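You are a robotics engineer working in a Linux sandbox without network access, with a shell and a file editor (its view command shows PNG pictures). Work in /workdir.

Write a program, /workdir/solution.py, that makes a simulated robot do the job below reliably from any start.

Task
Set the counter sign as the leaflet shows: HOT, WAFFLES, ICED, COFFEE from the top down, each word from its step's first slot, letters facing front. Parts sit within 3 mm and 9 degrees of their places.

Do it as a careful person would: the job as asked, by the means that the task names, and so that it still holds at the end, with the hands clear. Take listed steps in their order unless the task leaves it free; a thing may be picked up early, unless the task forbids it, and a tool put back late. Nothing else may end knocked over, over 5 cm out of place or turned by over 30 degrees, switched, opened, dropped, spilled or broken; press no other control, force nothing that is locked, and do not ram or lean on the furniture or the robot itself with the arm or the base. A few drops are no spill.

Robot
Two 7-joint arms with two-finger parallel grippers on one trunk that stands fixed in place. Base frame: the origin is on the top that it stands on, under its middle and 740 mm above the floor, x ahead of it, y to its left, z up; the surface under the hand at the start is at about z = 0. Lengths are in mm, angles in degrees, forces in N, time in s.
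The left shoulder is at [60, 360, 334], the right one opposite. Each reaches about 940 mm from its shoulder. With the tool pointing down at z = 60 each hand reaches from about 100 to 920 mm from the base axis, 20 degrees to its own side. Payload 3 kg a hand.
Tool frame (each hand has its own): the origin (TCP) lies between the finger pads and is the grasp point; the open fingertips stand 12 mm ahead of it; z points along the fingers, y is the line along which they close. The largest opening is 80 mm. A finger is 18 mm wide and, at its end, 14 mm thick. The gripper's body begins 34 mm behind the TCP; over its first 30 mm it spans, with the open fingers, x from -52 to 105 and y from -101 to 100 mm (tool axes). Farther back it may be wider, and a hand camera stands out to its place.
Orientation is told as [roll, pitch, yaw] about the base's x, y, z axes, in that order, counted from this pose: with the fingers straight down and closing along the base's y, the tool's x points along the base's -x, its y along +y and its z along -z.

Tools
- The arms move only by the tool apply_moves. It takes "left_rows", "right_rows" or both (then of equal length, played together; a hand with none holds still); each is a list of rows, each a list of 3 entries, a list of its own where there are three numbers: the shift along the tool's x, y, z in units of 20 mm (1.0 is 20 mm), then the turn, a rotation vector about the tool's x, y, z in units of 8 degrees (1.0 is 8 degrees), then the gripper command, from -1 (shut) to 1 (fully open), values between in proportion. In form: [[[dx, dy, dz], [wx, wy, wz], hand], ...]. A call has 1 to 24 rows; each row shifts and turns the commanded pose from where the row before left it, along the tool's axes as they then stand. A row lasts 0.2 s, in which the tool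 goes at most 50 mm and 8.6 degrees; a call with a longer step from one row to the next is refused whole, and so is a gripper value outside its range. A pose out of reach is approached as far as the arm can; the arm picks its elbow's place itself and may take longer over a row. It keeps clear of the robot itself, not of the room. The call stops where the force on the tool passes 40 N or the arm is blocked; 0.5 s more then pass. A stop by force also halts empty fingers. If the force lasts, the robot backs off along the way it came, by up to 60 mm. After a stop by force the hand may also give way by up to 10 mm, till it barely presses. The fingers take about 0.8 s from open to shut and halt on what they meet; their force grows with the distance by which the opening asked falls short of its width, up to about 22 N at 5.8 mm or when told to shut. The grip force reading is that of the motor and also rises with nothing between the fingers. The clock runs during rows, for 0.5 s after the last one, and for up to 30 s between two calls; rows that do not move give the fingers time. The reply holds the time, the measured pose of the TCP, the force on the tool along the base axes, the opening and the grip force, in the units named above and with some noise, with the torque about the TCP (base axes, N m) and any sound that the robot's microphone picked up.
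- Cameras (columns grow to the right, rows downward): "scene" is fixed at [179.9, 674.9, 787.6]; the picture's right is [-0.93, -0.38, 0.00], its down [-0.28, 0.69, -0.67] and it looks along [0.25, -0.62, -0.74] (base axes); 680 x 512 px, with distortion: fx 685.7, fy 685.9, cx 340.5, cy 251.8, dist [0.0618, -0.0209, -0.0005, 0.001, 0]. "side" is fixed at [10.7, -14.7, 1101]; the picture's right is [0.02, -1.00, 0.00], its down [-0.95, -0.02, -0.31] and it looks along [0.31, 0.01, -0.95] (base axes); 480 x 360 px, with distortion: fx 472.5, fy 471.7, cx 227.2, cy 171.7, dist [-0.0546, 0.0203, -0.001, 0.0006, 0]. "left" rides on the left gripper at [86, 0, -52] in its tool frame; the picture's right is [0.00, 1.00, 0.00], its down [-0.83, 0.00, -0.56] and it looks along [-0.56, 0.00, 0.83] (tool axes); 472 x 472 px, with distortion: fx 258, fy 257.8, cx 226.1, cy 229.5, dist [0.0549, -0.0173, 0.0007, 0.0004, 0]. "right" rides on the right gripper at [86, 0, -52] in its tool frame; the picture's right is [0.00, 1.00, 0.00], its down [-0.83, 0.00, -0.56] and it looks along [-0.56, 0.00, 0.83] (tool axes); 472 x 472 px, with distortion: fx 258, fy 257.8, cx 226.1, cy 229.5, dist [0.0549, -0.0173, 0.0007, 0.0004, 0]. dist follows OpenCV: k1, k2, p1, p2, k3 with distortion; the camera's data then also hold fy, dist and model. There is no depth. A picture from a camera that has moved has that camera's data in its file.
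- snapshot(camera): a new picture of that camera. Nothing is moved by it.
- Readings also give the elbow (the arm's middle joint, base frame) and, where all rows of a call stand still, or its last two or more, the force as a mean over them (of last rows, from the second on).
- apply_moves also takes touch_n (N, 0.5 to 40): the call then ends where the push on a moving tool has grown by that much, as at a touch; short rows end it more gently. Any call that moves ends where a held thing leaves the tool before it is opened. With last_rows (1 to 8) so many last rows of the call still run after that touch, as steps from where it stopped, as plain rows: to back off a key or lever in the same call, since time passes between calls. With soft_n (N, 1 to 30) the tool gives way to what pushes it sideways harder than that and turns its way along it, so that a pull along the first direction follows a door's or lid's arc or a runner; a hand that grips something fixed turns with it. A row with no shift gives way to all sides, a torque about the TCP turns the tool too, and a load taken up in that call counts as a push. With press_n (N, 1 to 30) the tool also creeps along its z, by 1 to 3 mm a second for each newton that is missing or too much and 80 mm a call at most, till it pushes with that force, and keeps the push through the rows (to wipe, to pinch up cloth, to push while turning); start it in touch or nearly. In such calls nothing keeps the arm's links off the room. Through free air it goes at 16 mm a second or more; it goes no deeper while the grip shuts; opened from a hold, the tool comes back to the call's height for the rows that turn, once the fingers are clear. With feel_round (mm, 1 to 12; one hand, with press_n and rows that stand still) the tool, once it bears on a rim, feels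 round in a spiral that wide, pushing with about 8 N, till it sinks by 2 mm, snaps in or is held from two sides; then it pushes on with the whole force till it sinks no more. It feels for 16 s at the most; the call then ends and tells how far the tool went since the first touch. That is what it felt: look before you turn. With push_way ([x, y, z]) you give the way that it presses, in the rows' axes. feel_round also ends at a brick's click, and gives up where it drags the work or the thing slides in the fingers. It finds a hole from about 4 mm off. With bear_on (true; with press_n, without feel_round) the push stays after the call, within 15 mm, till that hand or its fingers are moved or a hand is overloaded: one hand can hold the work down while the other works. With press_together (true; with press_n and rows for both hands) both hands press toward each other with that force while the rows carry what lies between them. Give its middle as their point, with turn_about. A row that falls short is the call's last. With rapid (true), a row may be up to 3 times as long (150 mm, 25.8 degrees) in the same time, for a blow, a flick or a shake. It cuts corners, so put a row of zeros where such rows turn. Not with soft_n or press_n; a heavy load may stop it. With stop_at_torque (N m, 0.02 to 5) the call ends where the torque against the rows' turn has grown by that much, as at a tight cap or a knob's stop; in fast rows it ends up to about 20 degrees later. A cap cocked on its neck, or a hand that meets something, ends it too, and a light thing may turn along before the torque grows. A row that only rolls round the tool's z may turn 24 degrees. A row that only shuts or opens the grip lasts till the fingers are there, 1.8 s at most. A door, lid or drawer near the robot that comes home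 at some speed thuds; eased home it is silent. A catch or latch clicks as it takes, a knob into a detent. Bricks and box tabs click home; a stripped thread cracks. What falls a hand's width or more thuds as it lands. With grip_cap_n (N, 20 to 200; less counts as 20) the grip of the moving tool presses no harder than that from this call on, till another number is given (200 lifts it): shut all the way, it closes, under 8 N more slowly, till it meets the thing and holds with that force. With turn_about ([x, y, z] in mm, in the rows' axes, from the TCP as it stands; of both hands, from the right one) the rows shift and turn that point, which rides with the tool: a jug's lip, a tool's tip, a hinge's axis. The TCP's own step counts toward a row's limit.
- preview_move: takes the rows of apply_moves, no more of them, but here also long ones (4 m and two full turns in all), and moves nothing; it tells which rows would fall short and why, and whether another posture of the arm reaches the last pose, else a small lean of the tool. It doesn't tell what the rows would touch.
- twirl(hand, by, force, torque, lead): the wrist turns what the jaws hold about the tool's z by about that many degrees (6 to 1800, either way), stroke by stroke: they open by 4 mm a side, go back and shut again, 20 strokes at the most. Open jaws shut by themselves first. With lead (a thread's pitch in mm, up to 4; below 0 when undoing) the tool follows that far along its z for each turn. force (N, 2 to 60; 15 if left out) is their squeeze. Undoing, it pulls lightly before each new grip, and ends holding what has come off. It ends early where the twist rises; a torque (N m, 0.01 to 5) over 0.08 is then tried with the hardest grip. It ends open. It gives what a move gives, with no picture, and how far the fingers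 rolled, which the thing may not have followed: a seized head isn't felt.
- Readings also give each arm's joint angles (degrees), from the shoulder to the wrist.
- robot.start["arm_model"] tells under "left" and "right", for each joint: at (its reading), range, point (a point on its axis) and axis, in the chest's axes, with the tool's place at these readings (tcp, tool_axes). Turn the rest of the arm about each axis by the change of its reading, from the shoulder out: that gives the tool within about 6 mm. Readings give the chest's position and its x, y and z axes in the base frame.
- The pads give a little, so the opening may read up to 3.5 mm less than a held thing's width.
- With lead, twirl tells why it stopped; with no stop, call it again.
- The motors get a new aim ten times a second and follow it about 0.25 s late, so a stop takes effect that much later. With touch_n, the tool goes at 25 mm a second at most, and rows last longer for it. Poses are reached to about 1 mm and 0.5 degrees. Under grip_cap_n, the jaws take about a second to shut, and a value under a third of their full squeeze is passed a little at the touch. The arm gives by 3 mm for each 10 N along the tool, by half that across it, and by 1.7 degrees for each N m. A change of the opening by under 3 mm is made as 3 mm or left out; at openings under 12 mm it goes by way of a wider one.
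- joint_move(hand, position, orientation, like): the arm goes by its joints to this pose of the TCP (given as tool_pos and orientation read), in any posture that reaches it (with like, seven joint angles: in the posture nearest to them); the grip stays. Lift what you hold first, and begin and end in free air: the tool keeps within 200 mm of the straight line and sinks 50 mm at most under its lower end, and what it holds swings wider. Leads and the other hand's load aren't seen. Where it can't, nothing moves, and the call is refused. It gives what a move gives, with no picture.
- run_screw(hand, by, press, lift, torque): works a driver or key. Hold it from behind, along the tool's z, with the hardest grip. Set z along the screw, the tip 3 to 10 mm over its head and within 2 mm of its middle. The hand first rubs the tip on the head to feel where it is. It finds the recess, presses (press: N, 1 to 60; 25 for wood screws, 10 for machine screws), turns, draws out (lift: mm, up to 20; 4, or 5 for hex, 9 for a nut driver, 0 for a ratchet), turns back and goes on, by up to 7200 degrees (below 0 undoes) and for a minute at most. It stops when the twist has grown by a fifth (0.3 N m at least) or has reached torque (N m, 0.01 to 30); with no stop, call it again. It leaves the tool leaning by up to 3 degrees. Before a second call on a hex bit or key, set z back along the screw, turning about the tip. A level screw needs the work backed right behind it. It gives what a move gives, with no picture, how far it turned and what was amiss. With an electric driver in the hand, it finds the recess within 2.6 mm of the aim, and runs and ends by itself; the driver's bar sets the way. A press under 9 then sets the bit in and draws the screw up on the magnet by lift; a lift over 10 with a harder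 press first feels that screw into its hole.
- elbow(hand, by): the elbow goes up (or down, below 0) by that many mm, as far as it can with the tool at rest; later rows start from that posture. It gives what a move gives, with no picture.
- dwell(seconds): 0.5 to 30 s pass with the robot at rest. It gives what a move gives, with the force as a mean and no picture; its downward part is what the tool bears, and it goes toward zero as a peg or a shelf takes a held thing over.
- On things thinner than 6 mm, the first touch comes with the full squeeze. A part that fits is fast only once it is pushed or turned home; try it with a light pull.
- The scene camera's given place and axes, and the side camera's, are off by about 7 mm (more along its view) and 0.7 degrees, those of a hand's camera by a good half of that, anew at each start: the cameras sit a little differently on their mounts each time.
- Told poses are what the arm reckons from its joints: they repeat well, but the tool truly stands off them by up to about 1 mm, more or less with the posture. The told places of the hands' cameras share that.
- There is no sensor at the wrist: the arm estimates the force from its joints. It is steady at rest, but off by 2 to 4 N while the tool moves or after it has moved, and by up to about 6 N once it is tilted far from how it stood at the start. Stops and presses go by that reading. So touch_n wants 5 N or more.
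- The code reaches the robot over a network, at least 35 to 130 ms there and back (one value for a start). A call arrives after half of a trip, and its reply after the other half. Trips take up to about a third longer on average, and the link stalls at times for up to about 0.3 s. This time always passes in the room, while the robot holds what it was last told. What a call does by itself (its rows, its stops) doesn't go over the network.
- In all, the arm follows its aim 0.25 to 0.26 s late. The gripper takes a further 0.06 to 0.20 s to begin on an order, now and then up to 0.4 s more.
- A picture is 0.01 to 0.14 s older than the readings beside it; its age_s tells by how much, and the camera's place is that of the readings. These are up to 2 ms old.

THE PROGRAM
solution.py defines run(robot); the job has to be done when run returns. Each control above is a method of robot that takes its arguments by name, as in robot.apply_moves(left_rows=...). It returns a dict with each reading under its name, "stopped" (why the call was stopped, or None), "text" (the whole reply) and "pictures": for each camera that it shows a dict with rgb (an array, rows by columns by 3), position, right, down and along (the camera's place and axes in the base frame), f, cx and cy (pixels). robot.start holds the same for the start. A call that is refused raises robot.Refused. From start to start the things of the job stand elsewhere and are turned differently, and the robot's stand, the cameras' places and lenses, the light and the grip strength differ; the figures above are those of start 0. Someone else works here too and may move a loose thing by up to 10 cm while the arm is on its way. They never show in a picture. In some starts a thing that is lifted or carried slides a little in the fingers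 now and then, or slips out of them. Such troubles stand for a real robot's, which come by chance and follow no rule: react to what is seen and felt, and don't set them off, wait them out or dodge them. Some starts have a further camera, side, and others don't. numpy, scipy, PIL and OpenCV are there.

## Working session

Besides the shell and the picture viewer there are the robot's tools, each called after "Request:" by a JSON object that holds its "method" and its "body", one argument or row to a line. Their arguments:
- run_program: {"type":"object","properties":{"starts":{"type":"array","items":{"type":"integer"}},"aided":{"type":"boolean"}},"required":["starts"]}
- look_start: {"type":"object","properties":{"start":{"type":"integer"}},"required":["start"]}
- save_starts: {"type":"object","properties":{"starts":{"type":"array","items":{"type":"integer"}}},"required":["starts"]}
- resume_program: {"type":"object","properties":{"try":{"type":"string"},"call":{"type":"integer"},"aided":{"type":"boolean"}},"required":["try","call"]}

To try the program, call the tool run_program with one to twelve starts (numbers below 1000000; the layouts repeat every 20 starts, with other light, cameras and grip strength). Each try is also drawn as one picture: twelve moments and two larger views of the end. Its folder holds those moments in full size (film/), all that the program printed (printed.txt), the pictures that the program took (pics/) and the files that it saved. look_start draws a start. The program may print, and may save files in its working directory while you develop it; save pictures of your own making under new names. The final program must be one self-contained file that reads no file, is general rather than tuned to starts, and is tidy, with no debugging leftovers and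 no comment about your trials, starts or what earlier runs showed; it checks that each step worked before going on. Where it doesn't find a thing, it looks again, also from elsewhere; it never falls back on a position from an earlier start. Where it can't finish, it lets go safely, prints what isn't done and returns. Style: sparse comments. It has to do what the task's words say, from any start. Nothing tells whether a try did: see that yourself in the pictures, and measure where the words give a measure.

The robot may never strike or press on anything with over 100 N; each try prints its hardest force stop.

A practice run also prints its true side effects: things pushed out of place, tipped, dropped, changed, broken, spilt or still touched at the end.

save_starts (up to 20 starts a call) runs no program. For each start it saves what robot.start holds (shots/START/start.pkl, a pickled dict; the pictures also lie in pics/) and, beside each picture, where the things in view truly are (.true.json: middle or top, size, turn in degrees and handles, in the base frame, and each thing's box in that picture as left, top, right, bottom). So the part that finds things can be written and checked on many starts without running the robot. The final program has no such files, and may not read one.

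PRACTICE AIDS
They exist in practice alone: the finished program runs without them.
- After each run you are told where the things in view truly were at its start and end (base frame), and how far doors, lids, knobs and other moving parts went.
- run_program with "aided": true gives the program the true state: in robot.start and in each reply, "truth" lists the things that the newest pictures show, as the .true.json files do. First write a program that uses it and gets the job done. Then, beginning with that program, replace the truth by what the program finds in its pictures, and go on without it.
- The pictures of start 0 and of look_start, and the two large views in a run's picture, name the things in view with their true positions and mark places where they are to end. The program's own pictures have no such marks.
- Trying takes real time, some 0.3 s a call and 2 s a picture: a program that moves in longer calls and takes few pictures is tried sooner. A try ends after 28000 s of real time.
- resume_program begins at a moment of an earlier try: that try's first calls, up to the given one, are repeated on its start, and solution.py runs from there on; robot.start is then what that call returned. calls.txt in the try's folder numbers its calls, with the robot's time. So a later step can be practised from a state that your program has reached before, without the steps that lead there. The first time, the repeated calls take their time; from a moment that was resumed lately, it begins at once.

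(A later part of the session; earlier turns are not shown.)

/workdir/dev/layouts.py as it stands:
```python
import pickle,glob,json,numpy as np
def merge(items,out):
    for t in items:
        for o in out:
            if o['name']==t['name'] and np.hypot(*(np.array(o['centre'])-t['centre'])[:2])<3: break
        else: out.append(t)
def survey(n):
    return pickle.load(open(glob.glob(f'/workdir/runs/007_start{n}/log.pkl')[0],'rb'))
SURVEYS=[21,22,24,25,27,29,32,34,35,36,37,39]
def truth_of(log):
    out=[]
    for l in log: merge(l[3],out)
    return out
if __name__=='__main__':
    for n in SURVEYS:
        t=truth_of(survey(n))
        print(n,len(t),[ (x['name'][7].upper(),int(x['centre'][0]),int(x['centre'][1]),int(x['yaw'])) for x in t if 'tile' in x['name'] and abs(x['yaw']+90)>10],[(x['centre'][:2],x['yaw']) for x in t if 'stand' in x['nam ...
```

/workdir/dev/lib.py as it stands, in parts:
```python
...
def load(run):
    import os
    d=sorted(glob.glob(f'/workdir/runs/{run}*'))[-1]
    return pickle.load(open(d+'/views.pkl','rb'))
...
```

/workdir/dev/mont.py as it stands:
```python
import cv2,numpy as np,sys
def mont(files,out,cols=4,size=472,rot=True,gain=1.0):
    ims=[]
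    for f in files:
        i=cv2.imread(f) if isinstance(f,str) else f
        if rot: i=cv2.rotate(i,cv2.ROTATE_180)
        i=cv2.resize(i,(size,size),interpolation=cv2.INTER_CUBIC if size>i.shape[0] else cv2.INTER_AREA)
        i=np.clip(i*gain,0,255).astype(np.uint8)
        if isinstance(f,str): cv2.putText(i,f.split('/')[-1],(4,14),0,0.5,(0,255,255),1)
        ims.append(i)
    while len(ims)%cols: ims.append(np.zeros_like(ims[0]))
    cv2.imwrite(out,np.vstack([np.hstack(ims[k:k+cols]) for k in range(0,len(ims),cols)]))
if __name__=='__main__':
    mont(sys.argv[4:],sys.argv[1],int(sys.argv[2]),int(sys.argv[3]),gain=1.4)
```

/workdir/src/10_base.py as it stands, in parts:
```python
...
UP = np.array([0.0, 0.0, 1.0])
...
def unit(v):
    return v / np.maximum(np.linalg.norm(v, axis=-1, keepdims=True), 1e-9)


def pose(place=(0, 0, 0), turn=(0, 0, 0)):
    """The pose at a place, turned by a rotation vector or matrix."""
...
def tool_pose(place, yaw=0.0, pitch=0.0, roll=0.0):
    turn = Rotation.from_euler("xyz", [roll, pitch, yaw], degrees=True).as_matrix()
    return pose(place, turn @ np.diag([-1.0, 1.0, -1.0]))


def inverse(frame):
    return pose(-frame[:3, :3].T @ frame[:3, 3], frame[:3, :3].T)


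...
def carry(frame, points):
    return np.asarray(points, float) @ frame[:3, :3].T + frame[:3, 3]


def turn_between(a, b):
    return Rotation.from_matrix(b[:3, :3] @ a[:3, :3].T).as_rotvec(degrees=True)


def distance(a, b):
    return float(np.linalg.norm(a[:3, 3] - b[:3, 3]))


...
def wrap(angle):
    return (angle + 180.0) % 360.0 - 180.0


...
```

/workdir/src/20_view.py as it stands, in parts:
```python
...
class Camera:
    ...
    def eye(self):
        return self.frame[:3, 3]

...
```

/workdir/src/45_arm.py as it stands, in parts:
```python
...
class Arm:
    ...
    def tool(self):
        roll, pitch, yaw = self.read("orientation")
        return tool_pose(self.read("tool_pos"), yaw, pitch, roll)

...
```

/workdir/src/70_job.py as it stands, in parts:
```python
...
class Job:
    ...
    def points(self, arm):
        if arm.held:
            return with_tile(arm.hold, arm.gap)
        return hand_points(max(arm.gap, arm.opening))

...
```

```bash
cd /workdir/dev && cat > t_truth.py <<'E'
from lib import *
import sys
L=load(sys.argv[1])
if len(sys.argv)>2: print(L[3]['truth'][:2])
for i,e in enumerate(L):
    st=[t for t in (e['truth'] or []) if 'stand' in t['name']]
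    print(i,e['t'],e['hand'][0],e['tool'][:3,3].round(),e['hold'] is not None, st and st[0]['middle'])
E
python3 t_truth.py 012_start43 1 | cut -c1-420; cd ..; grep "in hand" runs/012_start45/out.txt | awk '{print $0}' | cut -c1-90 | sed -n '1~3p' | head -8; grep -h "in hand" runs/012_start4[15]/out.txt | python3 -c "
import sys,re,numpy as np
np.set_printoptions(precision=2,suppress=True)
A=np.array([[float(x) for x in re.findall(r'-?\d+\.?\d*',l)] for l in sys.stdin]); print(len(A),'\n',np.percentile(A[:,1:],[0,5,50,95,100],axis=0))"; grep -h -E " at | down" runs/012_start45/out.txt | cut -c1-80 | paste - - 
```

```text
[{'name': 'sign stand', 'centre': [366.0, -43.0, 64.0], 'size': [233.0, 184.0, 128.0], 'yaw': -89.0, 'tilt': 0, 'foot_top_z': [0.0, 128.0]}, {'name': 'letter c tile', 'centre': [277.0, 193.0, 26.0], 'size': [26.0, 15.0, 44.0], 'yaw': -91.0, 'tilt': 0, 'foot_top_z': [4.0, 48.0]}]
 113.4   in hand [ 0.04  0.65  0.59  0.02 -0.14 -0.04] 9 1.00 foot [-0.44  0.67]
 143.9   in hand [-0.24  0.51  0.16  0.04  0.89  0.27] 9 1.00 foot [-0.41  0.54]
 164.6   in hand [ 0.12  0.23  0.15 -0.37  0.93 -0.34] 9 1.00 foot [-0.08  0.12]
 190.4   in hand [ 0.03  0.67  0.57  0.47 -0.13  0.1 ] 9 1.00 foot [-0.44  0.85]
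 214.1   in hand [-0.02  0.4   0.36 -0.15 -0.13  0.66] 9 1.00 foot [-0.3   0.35]
 240.9   in hand [-0.03  0.22 -0.16 -0.35  1.04 -0.54] 9 1.00 foot [-0.53  0.09]
 269.6   in hand [-0.03  0.33  0.63  0.26 -0.5  -1.05] 7 1.00 foot [1.1  0.48]
 290.5   in hand [ 0.22  0.41  0.33  0.12  0.47 -0.65] 11 1.00 foot [0.34 0.48]
83 
 [[-0.88  0.07 -0.39 -0.76 -1.01 -1.05  6.    0.78 -1.05 -0.19]
 [-0.43  0.16 -0.18 -0.49 -0.8  -0.7   7.    0.89 -0.73  0.09]
 [ 0.07  0.49  0.2   0.08 -0.13  0.11  9.    1.   -0.08  0.5 ]
 [ 0.67  0.76  0.74  0.87  1.23  0.89 11.    1.    0.67  1.04]
 [ 2.94  0.81  3.    2.5   1.59  1.23 11.    1.    1.17  1.65]]
 122.2   at [0.05 0.25 0.13]	 123.8   down [-0.16 -0.14 -0.57] [0.8, 1.7, -0.7] None
 152.2   at [-0.34 -0.09  0.42]	 153.9   down [-0.64  0.03 -0.38] [0.3, 0.9, 0.7] None
 173.3   at [-0.53 -0.17 -0.28]	 175.0   down [-0.52  0.23 -0.98] [0.4, 1.2, 1.1] None
 199.3   at [ 0.32 -0.16 -0.23]	 201.0   down [ 0.12 -0.06 -0.63] [0.3, -0.1, 0.2] None
 223.8   at [-0.74 -0.34  0.06]	 225.5   down [-0.03 -0.17 -0.44] [0.9, -0.1, -0.6] None
 251.2   at [ 0.68 -0.15 -0.34]	 252.9   down [ 0.3   0.27 -1.54] [-0.1, 0.7, 0.5] None
 291.8   at [ 0.04 -0.37  0.05]	 293.5   down [ 0.04 -0.37 -0.55] [-0.4, -0.2, 0.7] None
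 312.2   at [-0.48  0.4   0.34]	 313.8   down [-0.7  -0.09 -1.26] [0.6, 1.0, 1.0] None
 338.7   at [-0.08 -0.02 -0.04]	 340.4   down [ 0.43  0.07 -0.34] [0.7, 0.5, -2.1] None
 365.1   at [ 0.36 -0.14  0.06]	 366.7   down [-0.03  0.18 -0.44] [0.3, 0.1, 0.6] None
 404.3   at [-0.23  0.38 -0.02]	 405.9   down [ 0.17  0.36 -0.62] [-0.1, 0.6, 0.1] None
 425.4   at [-0.53 -0.03 -0.41]	 427.3   down [-0.24 -0.34 -0.51] [0.1, 2.1, 3.0] None
 451.1   at [ 0.5  -0.23  0.34]	 452.8   down [ 0.3  -0.22 -0.66] [-1.0, -0.2, 1.2] None
 472.7   at [0.2  0.4  0.35]	 474.4   down [-0.01  0.31 -0.05] [1.2, 0.1, -0.9] None
 496.6   at [-0.01  0.49 -0.42]	 498.2   down [-0.35 -0.3  -0.92] [0.9, 0.9, 2.1] None
 521.2   at [ 0.27 -0.9   0.44]	 522.9   down [-0.   -0.29 -0.16] [0.9, -0.9, -2.3] None
 547.2   at [-0.12 -0.13 -0.01]	 548.9   down [ 0.07 -0.34 -0.51] [1.0, -0.1, 1.1] None
 572.6   at [0.35 0.37 0.37]	 574.2   down [-0.27 -0.1  -0.03] [-0.4, -0.4, 2.1] None
 613.6   at [-0.05  0.24 -0.15]	 615.3   down [-0.15  0.14 -0.55] [0.3, 1.2, 1.4] None
 640.1   at [ 0.1  -0.41  0.37]	 641.8   down [-0.1  -0.4  -0.03] [0.3, -0.2, 1.5] NoneTraceback (most recent call last):
  File "/workdir/dev/t_truth.py", line 7, in <module>
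    print(i,e['t'],e['hand'][0],e['tool'][:3,3].round(),e['hold'] is not None, st and st[0]['middle'])
                                                                                      ~~~~~^^^^^^^^^^
KeyError: 'middle'
```

```bash
cd /workdir/dev && sed -i "s/'middle'/'centre'/" t_truth.py && python3 t_truth.py 012_start43; grep -v "named\|  tile" ../runs/012_start43/out.txt | cut -c1-130 | tail -22 | head -14; grep -h "in hand" ../runs/012_start4[15]/out.txt | awk '{gsub(/\[|\]/," "); if ($4>1.2 || $6>1.2) print}'
```

```text
0 8.0 l [399.  20. 330.] False [366.0, -43.0, 64.0]
1 13.7 l [368. -61. 278.] False [366.0, -43.0, 64.0]
2 18.9 l [353. -50. 278.] False [366.0, -43.0, 64.0]
3 25.7 l [419. 260. 330.] False [366.0, -43.0, 64.0]
4 26.8 l [419. 320. 330.] False [366.0, -43.0, 64.0]
5 32.2 r [400. -21. 331.] False [366.0, -43.0, 64.0]
6 38.2 r [363. -30. 265.] False [366.0, -43.0, 64.0]
7 44.5 r [350. -41. 264.] False [366.0, -43.0, 64.0]
8 51.4 r [ 420. -260.  330.] False [366.0, -43.0, 64.0]
9 52.6 r [ 420. -320.  330.] False [366.0, -43.0, 64.0]
10 64.9 l [385. 285. 117.] False [366.0, -43.0, 64.0]
11 68.4 l [286. 153. 101.] False [366.0, -43.0, 64.0]
12 76.0 l [ 298. -305.   94.] False [366.0, -43.0, 64.0]
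13 87.3 r [309. 273. 120.] False [366.0, -43.0, 64.0]
14 94.6 r [ 459. -332.  106.] False [422.0, -31.0, 64.0]
15 104.2 l [ 267. -291.  132.] False [422.0, -31.0, 64.0]
16 118.8 r [ 402. -307.  106.] False [422.0, -31.0, 64.0]
17 124.1 r [ 350. -230.  121.] False [422.0, -31.0, 64.0]
18 125.4 r [ 351. -230.   72.] False [422.0, -31.0, 64.0]
19 127.9 r [ 350. -230.   51.] True [422.0, -31.0, 64.0]
20 133.2 r [294.  48. 113.] True [422.0, -31.0, 64.0]
<run_path>.Trouble: the stand is not where it was

During handling of the above exception, another exception occurred:

Traceback (most recent call last):
  File "solution.py", line 1517, in run
    _state['job'].run()
    ~~~~~~~~~~~~~~~~~^^
  File "solution.py", line 1474, in run
    self.recover()
    ~~~~~~~~~~~~^^
  File "solution.py", line 1463, in recover
    self.put_down(arm, level_pose(spot + UP * TILE_HALF[2], yaw_of(self.scene.stand)))
    ~~~~~~~~~~~~~^^^^^^^^^^^^^^^^^^^^^^^^^^^^^^^^^^^^^^^^^^^^^^^^^^^^^^^^^^^^^^^^^^^^^
```

```bash
cd /workdir && cp -r src /tmp/src_v1 && cat > src/40_arm.py <<'E'


# ---------------------------------------------------------------- arms

def twists(chain):
    """The angle about each inner axis of a chain from the axis before it to the one after it."""
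    before, axis, after = chain[..., :-2, :], chain[..., 1:-1, :], chain[..., 2:, :]
    return np.degrees(np.arctan2((np.cross(before, after) * axis).sum(-1), (before * after).sum(-1)))


class Kinematics:
    """One arm with its elbow upright over the line from shoulder to wrist, clear of any wall."""

    def __init__(self, start, hand):
        model, chest = start["arm_model"][hand], np.array(start["chest position"])
        self.points, self.axes = np.array(model["point"]) + chest, unit(np.array(model["axis"]))
        self.tool = pose(np.array(model["tcp"]) + chest, np.array(model["tool_axes"]).T)
        self.at, self.ranges = np.array(model["at"]), np.array(model["range"])
        self.shoulder, elbow, wrist = self.points[[1, 3, 4]]
        self.upper, self.fore = np.linalg.norm([elbow - self.shoulder, wrist - elbow], axis=1)
        self.upper_bend = np.arccos(abs(unit(elbow - self.shoulder) @ self.axes[2]))
        self.fore_bend = np.arccos(abs(unit(wrist - elbow) @ self.axes[4]))
        x, y, z = carry(inverse(self.tool), wrist)
        self.length, self.offset = -z, np.hypot(x, y)
        chain = np.array([(0, 1, 0), *self.axes, self.tool[:3, 1]])
        self.zero = self.at - twists(chain)
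        self.signs = np.sign((self._posture(self.tool[None])[0][0] * chain).sum(axis=1))[:, None]

    def forward(self, angles):
        frame = np.eye(4)
        for point, axis, angle in zip(self.points, self.axes, angles - self.at):
            frame = frame @ pose(point, axis * angle) @ pose(-point)
        return frame @ self.tool

    def solve(self, tools):
        """For each tool pose: whether it is reached at ease, the angles, the wrist and the elbow."""
        chain, wrist, elbow, solved = self._posture(tools)
        low, high = self.ranges.T
        middle = (low + high) / 2
        angles = middle + wrap(self.zero + twists(chain * self.signs) - middle)
        line = wrist - self.shoulder
        easy = (solved & ((angles > low + 2) & (angles < high - 2)).all(axis=1)
                & (np.abs(angles[:, 4]) < 85) & (np.linalg.norm(line, axis=1) < 700)
                & (np.linalg.norm(line[:, :2], axis=1) > 170)
                & (np.abs(elbow[:, 1]) < abs(self.shoulder[1]) + 50))
        return easy, angles, wrist, elbow

    def _posture(self, tools):
        """Searches the turn of the last joint at which the wrist's hinge is square to the forearm."""
        step, rows = np.radians(6.0), np.arange(len(tools))
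        rolls = step * np.arange(-30, 31)[None]
        (_, normal, _, _, forearm, hinge, _), _, _ = self._links(tools[:, None], rolls)
        skew, twist = (forearm * hinge).sum(-1), -(hinge * normal).sum(-1)
        cost = np.where(skew[:, :-1] * skew[:, 1:] <= 0, twist[:, :-1], np.inf)
        best = cost.argmin(axis=1)
        a, b = skew[rows, best], skew[rows, best + 1]
        roll = rolls[0, best] + step * np.clip(a / np.where(a == b, 1, a - b), 0, 1)
        axes, wrist, elbow = self._links(tools, roll)
        chain = np.stack(np.broadcast_arrays(np.array([0, 1, 0]), *axes, tools[:, :3, 1]), axis=1)
        return chain, wrist, elbow, np.isfinite(cost[rows, best])

    def _links(self, tools, roll):
        x, y, z, tcp = (tools[..., :3, i] for i in range(4))
        out = -np.cos(roll)[..., None] * x + np.sin(roll)[..., None] * y
        wrist = tcp - self.length * z - self.offset * out
        span = np.linalg.norm(wrist - self.shoulder, axis=-1, keepdims=True)
        along = (wrist - self.shoulder) / span
        normal = unit(np.cross(UP, along))
        rise = np.cross(along, normal)
        lift, dip = (np.arccos(np.clip((span ** 2 + a ** 2 - b ** 2) / (2 * span * a), -1, 1))
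                     for a, b in ((self.upper, self.fore), (self.fore, self.upper)))
        to_elbow, upper_arm, forearm = (np.cos(angle) * along + np.sin(angle) * rise for angle in
                                        (lift, lift + self.upper_bend, -dip - self.fore_bend))
        axes = UP, normal, upper_arm, normal, forearm, np.cross(out, z), z
        return axes, wrist, self.shoulder + self.upper * to_elbow
E
cd dev && cat > t_kin.py <<'E'
from lib import *
log,start=pickle.load(open('/workdir/runs/014_start45/log.pkl','rb'))
K=Kinematics(start,'left'); R=Kinematics(start,'right')
err=[np.linalg.norm((K.forward(l[3])-l[5])[:3,3]) for l in log]; print('fk',np.percentile(err,[50,100]))
for l in log[::16]:
    e,q,w,el=K.solve(l[5][None]); print(e[0],q[0].round(),l[3], (K.forward(q[0])-l[5])[:3,3])
rng=np.random.default_rng(0)
T=np.array([tool_pose((rng.uniform(200,550),rng.uniform(-450,450),rng.uniform(50,400)),rng.uniform(-180,180),rng.uniform(-45,45)) for _ in range(2000)])
for k in (K,R):
    t=time.time(); e,q,w,el=k.solve(T); print(time.time()-t,e.mean())
    d=[(distance(k.forward(a),b),np.linalg.norm(turn_between(k.forward(a),b))) for a,b in zip(q[e][:300],T[e])]; print(np.percentile(d,[50,99,100],axis=0).T, k.ranges[6], k.at)
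E
python3 t_kin.py
```

```text
fk [0.47 1.16]
True [  2. -18.  -0. 118.  -0.  80.   3.] [ 10.6 -18.3  -6.9 117.8  -2.2  80.3   4.5] [-0.02  0.01 -0.  ]
True [ 56. -13.  -0. 146.  -0.  47. -34.] [ 49.8 -13.1   6.6 146.3   1.9  47.  -35.1] [ 0.03  0.05 -0.  ]
True [ 28.   1.  -0. 134.   7.  64.  14.] [ 28.3   1.3  -0.4 134.1   6.9  64.3  13.7] [-0.01  0.    0.01]
True [ 11. -17.  -0. 169.  -1.  27. -27.] [ 23.8 -17.2 -15.9 169.3 -10.6  27.7 -20.2] [-0.02  0.04 -0.  ]
True [ 27.  -8.  -0. 154.   6.  10.  -9.] [ 35.9  -8.1  -9.4 154.5   1.3  10.3  -5.2] [-0.01  0.03 -0.01]
True [ -10.  -15.   -0.  168.   -0.   27. -100.] [ 22.6 -17.8 -38.7 166.8 -23.2  29.2 -84.1] [ 0.02  0.11 -0.  ]
True [ 56. -13.  -0. 146.   0.  47. -34.] [ 68.9 -13.3 -12.5 146.3  -3.9  46.8 -30.7] [ 0.03  0.05 -0.  ]
0.0990591049194336 0.6225
[[0.08 0.15 0.17]
 [0.   0.02 0.02]] [-209.  119.] [ 22.52   2.68   7.2  111.99  -0.35  65.29  29.95]
0.07601809501647949 0.6305
[[0.03 0.08 0.1 ]
 [0.   0.02 0.03]] [-209.  119.] [  2.73 -31.64  -0.5  147.6   -0.4   64.05   2.51]
```

```bash
cd /workdir && ls && wc -l src/*.py && cat build.sh && cat src/00*.py src/10_base.py
```

```text
__pycache__
build.sh
dev
exp
lg
pics
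runs
shots
solution.py
src
start0
view
  163 src/10_base.py
  264 src/20_view.py
   60 src/30_tiles.py
   92 src/35_letters.py
   80 src/38_room.py
   75 src/40_arm.py
  125 src/45_arm.py
  154 src/50_scene.py
  192 src/60_plan.py
  295 src/70_job.py
   45 src/90_debug.py
 1545 total
#!/bin/bash
cd /workdir
if [ "$1" = final ]; then cat src/[0-8]*.py | grep -v '#DBG' > solution.py; else cat src/*.py > solution.py; fi
python3 -m py_compile solution.py && wc -l solution.py
"""Sets the counter sign: stands the letter tiles in the slots of the stepped stand.

Lengths are in mm and angles in degrees. A pose is a 4 x 4 matrix in the base frame. The axes of
the stand and of a tile are x in reading direction, y to the back and z up.
"""
import itertools
from collections import Counter

import cv2
import numpy as np
from scipy import ndimage
from scipy.optimize import least_squares
from scipy.spatial.transform import Rotation

WORDS = ("COFFEE", "ICED", "WAFFLES", "HOT")  # the leaflet's order, from the lowest step up
HANDS = ("left", "right")
UP = np.array([0.0, 0.0, 1.0])

TILE_HALF = np.array([13.0, 7.0, 22.0])
TILE_CHAMFER = 2.0  # round the foot
TRAY_HALF = (150.0, 134.0)
TRAY_FLOOR, TRAY_RIM = 4.0, 12.0
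RAILS = (-100.0, 0.0, 100.0)
LEAFLET_HALF = (290.0, 185.0, 30.0)
STAND_HALF_LENGTH = 116.5
STEP_DEPTH = 46.0
STEP_TOPS = (26.0, 60.0, 94.0, 128.0)
SLOTS_PER_STEP = 7
SLOT_PITCH = 31.0
SLOT_HALF = (13.6, 7.6)
SLOT_DEPTH = 10.0

FINGERTIP = 12.4  # ahead of the TCP
GRIP_DEPTH = 9.5  # of the fingertips under a tile's top; deeper, the hand would hit the steps
PAD_HALF, PAD_FRONT, PAD_BACK, PAD_THICKNESS = 8.75, 9.3, -5.7, 9.45
BODY_ROWS = 25  # of a hand camera's picture, which show the hand itself
EDGE_NOISE = 0.3  # pixels


# ---------------------------------------------------------------- geometry

def unit(v):
    return v / np.maximum(np.linalg.norm(v, axis=-1, keepdims=True), 1e-9)


def pose(place=(0, 0, 0), turn=(0, 0, 0)):
    """The pose at a place, turned by a rotation vector or matrix."""
    result = np.eye(4)
    turn = np.asarray(turn, float)
    result[:3, :3] = turn if turn.ndim == 2 else cv2.Rodrigues(np.radians(turn))[0]
    result[:3, 3] = place
    return result


def level_pose(place, yaw):
    return pose(place, (0, 0, yaw))


def tool_pose(place, yaw=0.0, pitch=0.0, roll=0.0):
    turn = Rotation.from_euler("xyz", [roll, pitch, yaw], degrees=True).as_matrix()
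    return pose(place, turn @ np.diag([-1.0, 1.0, -1.0]))


def inverse(frame):
    return pose(-frame[:3, :3].T @ frame[:3, 3], frame[:3, :3].T)


def shifted(frame, by):
    result = frame.copy()
    result[:3, 3] += by
    return result


def nudged(frame, step):
    """The pose shifted by step[:3] and turned about its own origin by step[3:], in base axes."""
    return pose(frame[:3, 3] + step[:3], pose(turn=step[3:6])[:3, :3] @ frame[:3, :3])


def carry(frame, points):
    return np.asarray(points, float) @ frame[:3, :3].T + frame[:3, 3]


def turn_between(a, b):
    return Rotation.from_matrix(b[:3, :3] @ a[:3, :3].T).as_rotvec(degrees=True)


def distance(a, b):
    return float(np.linalg.norm(a[:3, 3] - b[:3, 3]))


def yaw_of(frame):
    return float(np.degrees(np.arctan2(frame[1, 0], frame[0, 0])))


def wrap(angle):
    return (angle + 180.0) % 360.0 - 180.0


def lattice(*axes):
    return np.stack(np.meshgrid(*axes, indexing="ij"), -1).reshape(-1, len(axes)).astype(float)


class Trouble(Exception):
    """A step did not go as planned."""


class Boxes:
    """A set of solid boxes, each given as (pose, half sizes)."""

    def __init__(self, boxes):
        self.boxes = list(boxes)
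        self.turns = np.array([b[0][:3, :3] for b in self.boxes]).reshape(-1, 3, 3)
        self.places = np.array([b[0][:3, 3] for b in self.boxes]).reshape(-1, 3)
        self.halves = np.array([b[1] for b in self.boxes], float).reshape(-1, 1, 3)

    def local(self, points):
        return (points.reshape(1, -1, 3) - self.places[:, None]) @ self.turns

    def clearance(self, points):
        """Signed distance of each point from the nearest box."""
        if not self.boxes:
            return np.full(points.shape[:-1], np.inf)
        over = np.abs(self.local(points)) - self.halves
        gap = np.linalg.norm(np.maximum(over, 0), axis=2) + np.minimum(over.max(axis=2), 0)
        return gap.min(axis=0).reshape(points.shape[:-1])

    def near(self, points, margin):
        """The boxes that may come within the margin of these points."""
        flat = points.reshape(-1, 3)
        low, high = flat.min(axis=0), flat.max(axis=0)
        extent = (np.abs(self.turns) * self.halves).sum(axis=2) + (high - low) / 2 + margin
        close = (np.abs(self.places - (low + high) / 2) < extent).all(axis=1)
        return Boxes(itertools.compress(self.boxes, close))

    def hide(self, points, eye, spare=1.0):
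        """Which points have a box between them and the eye."""
        if not self.boxes:
            return np.zeros(points.shape[:-1], bool)
        start = self.local(eye)
        ray = self.local(points) - start
        ray[np.abs(ray) < 1e-9] = 1e-9
        a, b = (-self.halves - start) / ray, (self.halves - start) / ray
        enter, leave = np.minimum(a, b).max(axis=2), np.maximum(a, b).min(axis=2)
        end = 1 - spare / np.linalg.norm(ray, axis=2)
        hit = (enter < np.minimum(leave, end)) & (leave > 0)
        return hit.any(axis=0).reshape(points.shape[:-1])


def slot_middle(step, slot):
    return np.array([(slot - (SLOTS_PER_STEP - 1) / 2) * SLOT_PITCH,
                     (step - 1.5) * STEP_DEPTH, STEP_TOPS[step]])


def seat_pose(stand, step, slot):
    """The pose of a tile that sits in this slot."""
    return stand @ pose(slot_middle(step, slot) + UP * (TILE_HALF[2] - SLOT_DEPTH))


def stand_boxes(stand, shrink=0.0):
    return [(stand @ pose((0, (step - 1.5) * STEP_DEPTH, top / 2)),
             np.array([STAND_HALF_LENGTH, STEP_DEPTH / 2, top / 2]) - shrink)
            for step, top in enumerate(STEP_TOPS)]
cat: 'src/00*.py': No such file or directory
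```

```bash
cd /workdir && cat src/40_arm.py src/45_arm.py
```

```text
# ---------------------------------------------------------------- arms

def twists(chain):
    """The angle about each inner axis of a chain from the axis before it to the one after it."""
    before, axis, after = chain[..., :-2, :], chain[..., 1:-1, :], chain[..., 2:, :]
    return np.degrees(np.arctan2((np.cross(before, after) * axis).sum(-1), (before * after).sum(-1)))


class Kinematics:
    """One arm with its elbow upright over the line from shoulder to wrist, clear of any wall."""

    def __init__(self, start, hand):
        model, chest = start["arm_model"][hand], np.array(start["chest position"])
        self.points, self.axes = np.array(model["point"]) + chest, unit(np.array(model["axis"]))
        self.tool = pose(np.array(model["tcp"]) + chest, np.array(model["tool_axes"]).T)
        self.at, self.ranges = np.array(model["at"]), np.array(model["range"])
        self.shoulder, elbow, wrist = self.points[[1, 3, 4]]
        self.upper, self.fore = np.linalg.norm([elbow - self.shoulder, wrist - elbow], axis=1)
        self.upper_bend = np.arccos(abs(unit(elbow - self.shoulder) @ self.axes[2]))
        self.fore_bend = np.arccos(abs(unit(wrist - elbow) @ self.axes[4]))
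        x, y, z = carry(inverse(self.tool), wrist)
        self.length, self.offset = -z, np.hypot(x, y)
        chain = np.array([(0, 1, 0), *self.axes, self.tool[:3, 1]])
        self.zero = self.at - twists(chain)
        self.signs = np.sign((self._posture(self.tool[None])[0][0] * chain).sum(axis=1))[:, None]

    def forward(self, angles):
        frame = np.eye(4)
        for point, axis, angle in zip(self.points, self.axes, angles - self.at):
            frame = frame @ pose(point, axis * angle) @ pose(-point)
        return frame @ self.tool

    def solve(self, tools):
        """For each tool pose: whether it is reached at ease, the angles, the wrist and the elbow."""
        chain, wrist, elbow, solved = self._posture(tools)
        low, high = self.ranges.T
        middle = (low + high) / 2
        angles = middle + wrap(self.zero + twists(chain * self.signs) - middle)
        line = wrist - self.shoulder
        easy = (solved & ((angles > low + 2) & (angles < high - 2)).all(axis=1)
                & (np.abs(angles[:, 4]) < 85) & (np.linalg.norm(line, axis=1) < 700)
                & (np.linalg.norm(line[:, :2], axis=1) > 170)
                & (np.abs(elbow[:, 1]) < abs(self.shoulder[1]) + 50))
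        return easy, angles, wrist, elbow

    def _posture(self, tools):
        """Searches the turn of the last joint at which the wrist's hinge is square to the forearm."""
        step, rows = np.radians(6.0), np.arange(len(tools))
        rolls = step * np.arange(-30, 31)[None]
        (_, normal, _, _, forearm, hinge, _), _, _ = self._links(tools[:, None], rolls)
        skew, twist = (forearm * hinge).sum(-1), -(hinge * normal).sum(-1)
        cost = np.where(skew[:, :-1] * skew[:, 1:] <= 0, twist[:, :-1], np.inf)
        best = cost.argmin(axis=1)
        a, b = skew[rows, best], skew[rows, best + 1]
        roll = rolls[0, best] + step * np.clip(a / np.where(a == b, 1, a - b), 0, 1)
        axes, wrist, elbow = self._links(tools, roll)
        chain = np.stack(np.broadcast_arrays(np.array([0, 1, 0]), *axes, tools[:, :3, 1]), axis=1)
        return chain, wrist, elbow, np.isfinite(cost[rows, best])

    def _links(self, tools, roll):
        x, y, z, tcp = (tools[..., :3, i] for i in range(4))
        out = -np.cos(roll)[..., None] * x + np.sin(roll)[..., None] * y
        wrist = tcp - self.length * z - self.offset * out
        span = np.linalg.norm(wrist - self.shoulder, axis=-1, keepdims=True)
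        along = (wrist - self.shoulder) / span
        normal = unit(np.cross(UP, along))
        rise = np.cross(along, normal)
        lift, dip = (np.arccos(np.clip((span ** 2 + a ** 2 - b ** 2) / (2 * span * a), -1, 1))
                     for a, b in ((self.upper, self.fore), (self.fore, self.upper)))
        to_elbow, upper_arm, forearm = (np.cos(angle) * along + np.sin(angle) * rise for angle in
                                        (lift, lift + self.upper_bend, -dip - self.fore_bend))
        axes = UP, normal, upper_arm, normal, forearm, np.cross(out, z), z
        return axes, wrist, self.shoulder + self.upper * to_elbow


def hand_points(gap):
    """Points on the outside of the fingers, the hand and its camera, in the tool's axes."""
    fingers = [lattice(np.linspace(-half, half, 4),
                       side * (gap / 2 + np.array([1, thickness / 2, thickness])), [z])
               for side in (-1, 1)
               for z, thickness, half in ((FINGERTIP, 13.5, 8), (2.4, 13.5, 9),
                                          (-7.6, 16.2, 10), (-22, 26, 10.5))]
    along = np.linspace(-101, 101, 16)
    body = [lattice((-17, -6, 6, 17), along, [-34.5]), lattice((-24, 24), along, (-48, -100)),
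            lattice((-17, 17), (-101, 101), (-74, -150)),
            lattice((-52, -38), (-15, 0, 15), (-46, -65, -83))]
    camera = [lattice([x], (-20, -7, 7, 20), [z])
              for x, z in ((76, -61), (85, -54), (94, -47), (104, -58), (114, -70), (55, -80))]
    angles, z = lattice(np.radians(np.arange(0, 360, 45)), (-110, -160, -210)).T
    wrist = [np.c_[50 * np.cos(angles), 50 * np.sin(angles), z]]
    return np.concatenate(fingers + body + camera + wrist)


def sweep(start, goal, turn=None, step=35.0):
    """Poses a row apart from start to goal; turn picks the way round the vertical."""
    if turn is None:
        turn = wrap(heading(goal) - heading(start))
    rest = turn_between(pose(turn=UP * turn) @ start, goal)
    rows = max(distance(start, goal) / step, (abs(turn) + np.linalg.norm(rest)) / 7.5, 1)
    rest = pose(turn=-UP * turn)[:3, :3] @ rest
    return np.array([pose(start[:3, 3] + part * (goal - start)[:3, 3],
                          (pose(turn=UP * turn * part) @ pose(turn=rest * part) @ start)[:3, :3])
                     for part in np.linspace(0, 1, int(np.ceil(rows)) + 1)[1:]])


def heading(tool):
    return float(np.degrees(np.arctan2(-tool[0, 1], tool[1, 1])))


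class Arm:
    """Moves one arm and takes the pictures of its hand."""

    def __init__(self, robot, hand, readings):
        self.robot, self.hand, self.readings = robot, hand, readings
        self.reach = Reach(robot.start, hand)
        self.side = self.reach.side
        self.lens = robot.start["pictures"][hand]
        self.told_mount = self.mount = inverse(self.tool) @ told_frame(self.lens)
        self.aim, self.opening = self.tool, 80.0  # as last commanded
        self.busy = True  # not out of the other arm's way
        self.held = self.hold = None  # the tile in the fingers, and the tool's pose on it

    def read(self, name):
        return self.readings[f"{self.hand}_{name}"]

    @property
    def tool(self):
        roll, pitch, yaw = self.read("orientation")
        return tool_pose(self.read("tool_pos"), yaw, pitch, roll)

    @property
    def gap(self):
        return self.read("finger_gap")

    def look(self):
        picture = self.robot.snapshot(camera=self.hand)["pictures"][self.hand]
        turn = told_frame(picture)[:3, :3] @ self.told_mount[:3, :3].T
        view = View(picture, pose(self.read("tool_pos"), turn), self.gap, self.mount)
        dbg_view(self, view, picture)  #DBG
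        return view

    def reaches(self, tools):
        """Which poses the arm reaches at ease, with its wrist, elbow and last joint there."""
        wrist, elbow, span, joints = self.reach.solve(tools)
        twist, flex, last = joints.T
        (least, most), (low, high) = self.reach.ranges[5:]
        easy = ((span > 222) & (span < 700) & (twist < 80) & (flex > least + 6) & (flex < most - 6)
                & (last > low + 6) & (last < high - 6)
                & (np.linalg.norm((wrist - self.reach.shoulder)[:, :2], axis=1) > 170))
        return easy, wrist, elbow, last

    def rows(self, poses):
        steps = [inverse(a) @ b for a, b in zip([self.aim, *poses], poses)]
        return [[(step[:3, 3] / 20).tolist(), (turn_between(np.eye(4), step) / 8).tolist(),
                 self.opening / 40 - 1] for step in steps]

    def play(self, poses, **options):
        """Goes through these poses and returns why it was stopped, if it was."""
        for first in range(0, len(poses), 24):
            part = poses[first:first + 24]
            try:
                reply = self.robot.apply_moves(**{f"{self.hand}_rows": self.rows(part)}, **options)
            except self.robot.Refused as refusal:
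                raise Trouble(f"a move was refused: {refusal}") from None
            self.readings.update(reply)
            dbg_move(self, part, options, reply)  #DBG
            if reply["stopped"] or "press_n" in options or distance(self.tool, part[-1]) > 5:
                self.aim = self.tool
                return reply["stopped"] or "it did not arrive"
            # The robot keeps its own aim; single readings scatter round it.
            miss = np.r_[(self.tool - part[-1])[:3, 3], turn_between(part[-1], self.tool)]
            self.aim = nudged(part[-1], miss * (0 if options else 0.25))
        return None

    def follow(self, poses):
        stopped = self.play(poses)
        if stopped:
            raise Trouble(f"the {self.hand} arm was stopped: {stopped}")

    def move(self, goal, step=35.0):
        self.follow(sweep(self.aim, goal, step=step))

    def rise(self, by):
        self.move(shifted(self.aim, UP * by), step=15)

    def set_opening(self, opening):
        self.opening = float(np.clip(opening, 0, 80))
        self.follow([self.aim])

    def allows(self, poses):
        """Whether the robot itself expects to follow these poses."""
        keep = np.unique(np.linspace(0, len(poses) - 1, min(len(poses), 24)).astype(int))
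        try:
            reply = self.robot.preview_move(**{f"{self.hand}_rows": self.rows(poses[keep])})
        except self.robot.Refused:
            return False
        if "short" in reply["text"]: dbg('  PREVIEW', reply["text"][:300])  #DBG
        return "short" not in reply["text"]
```

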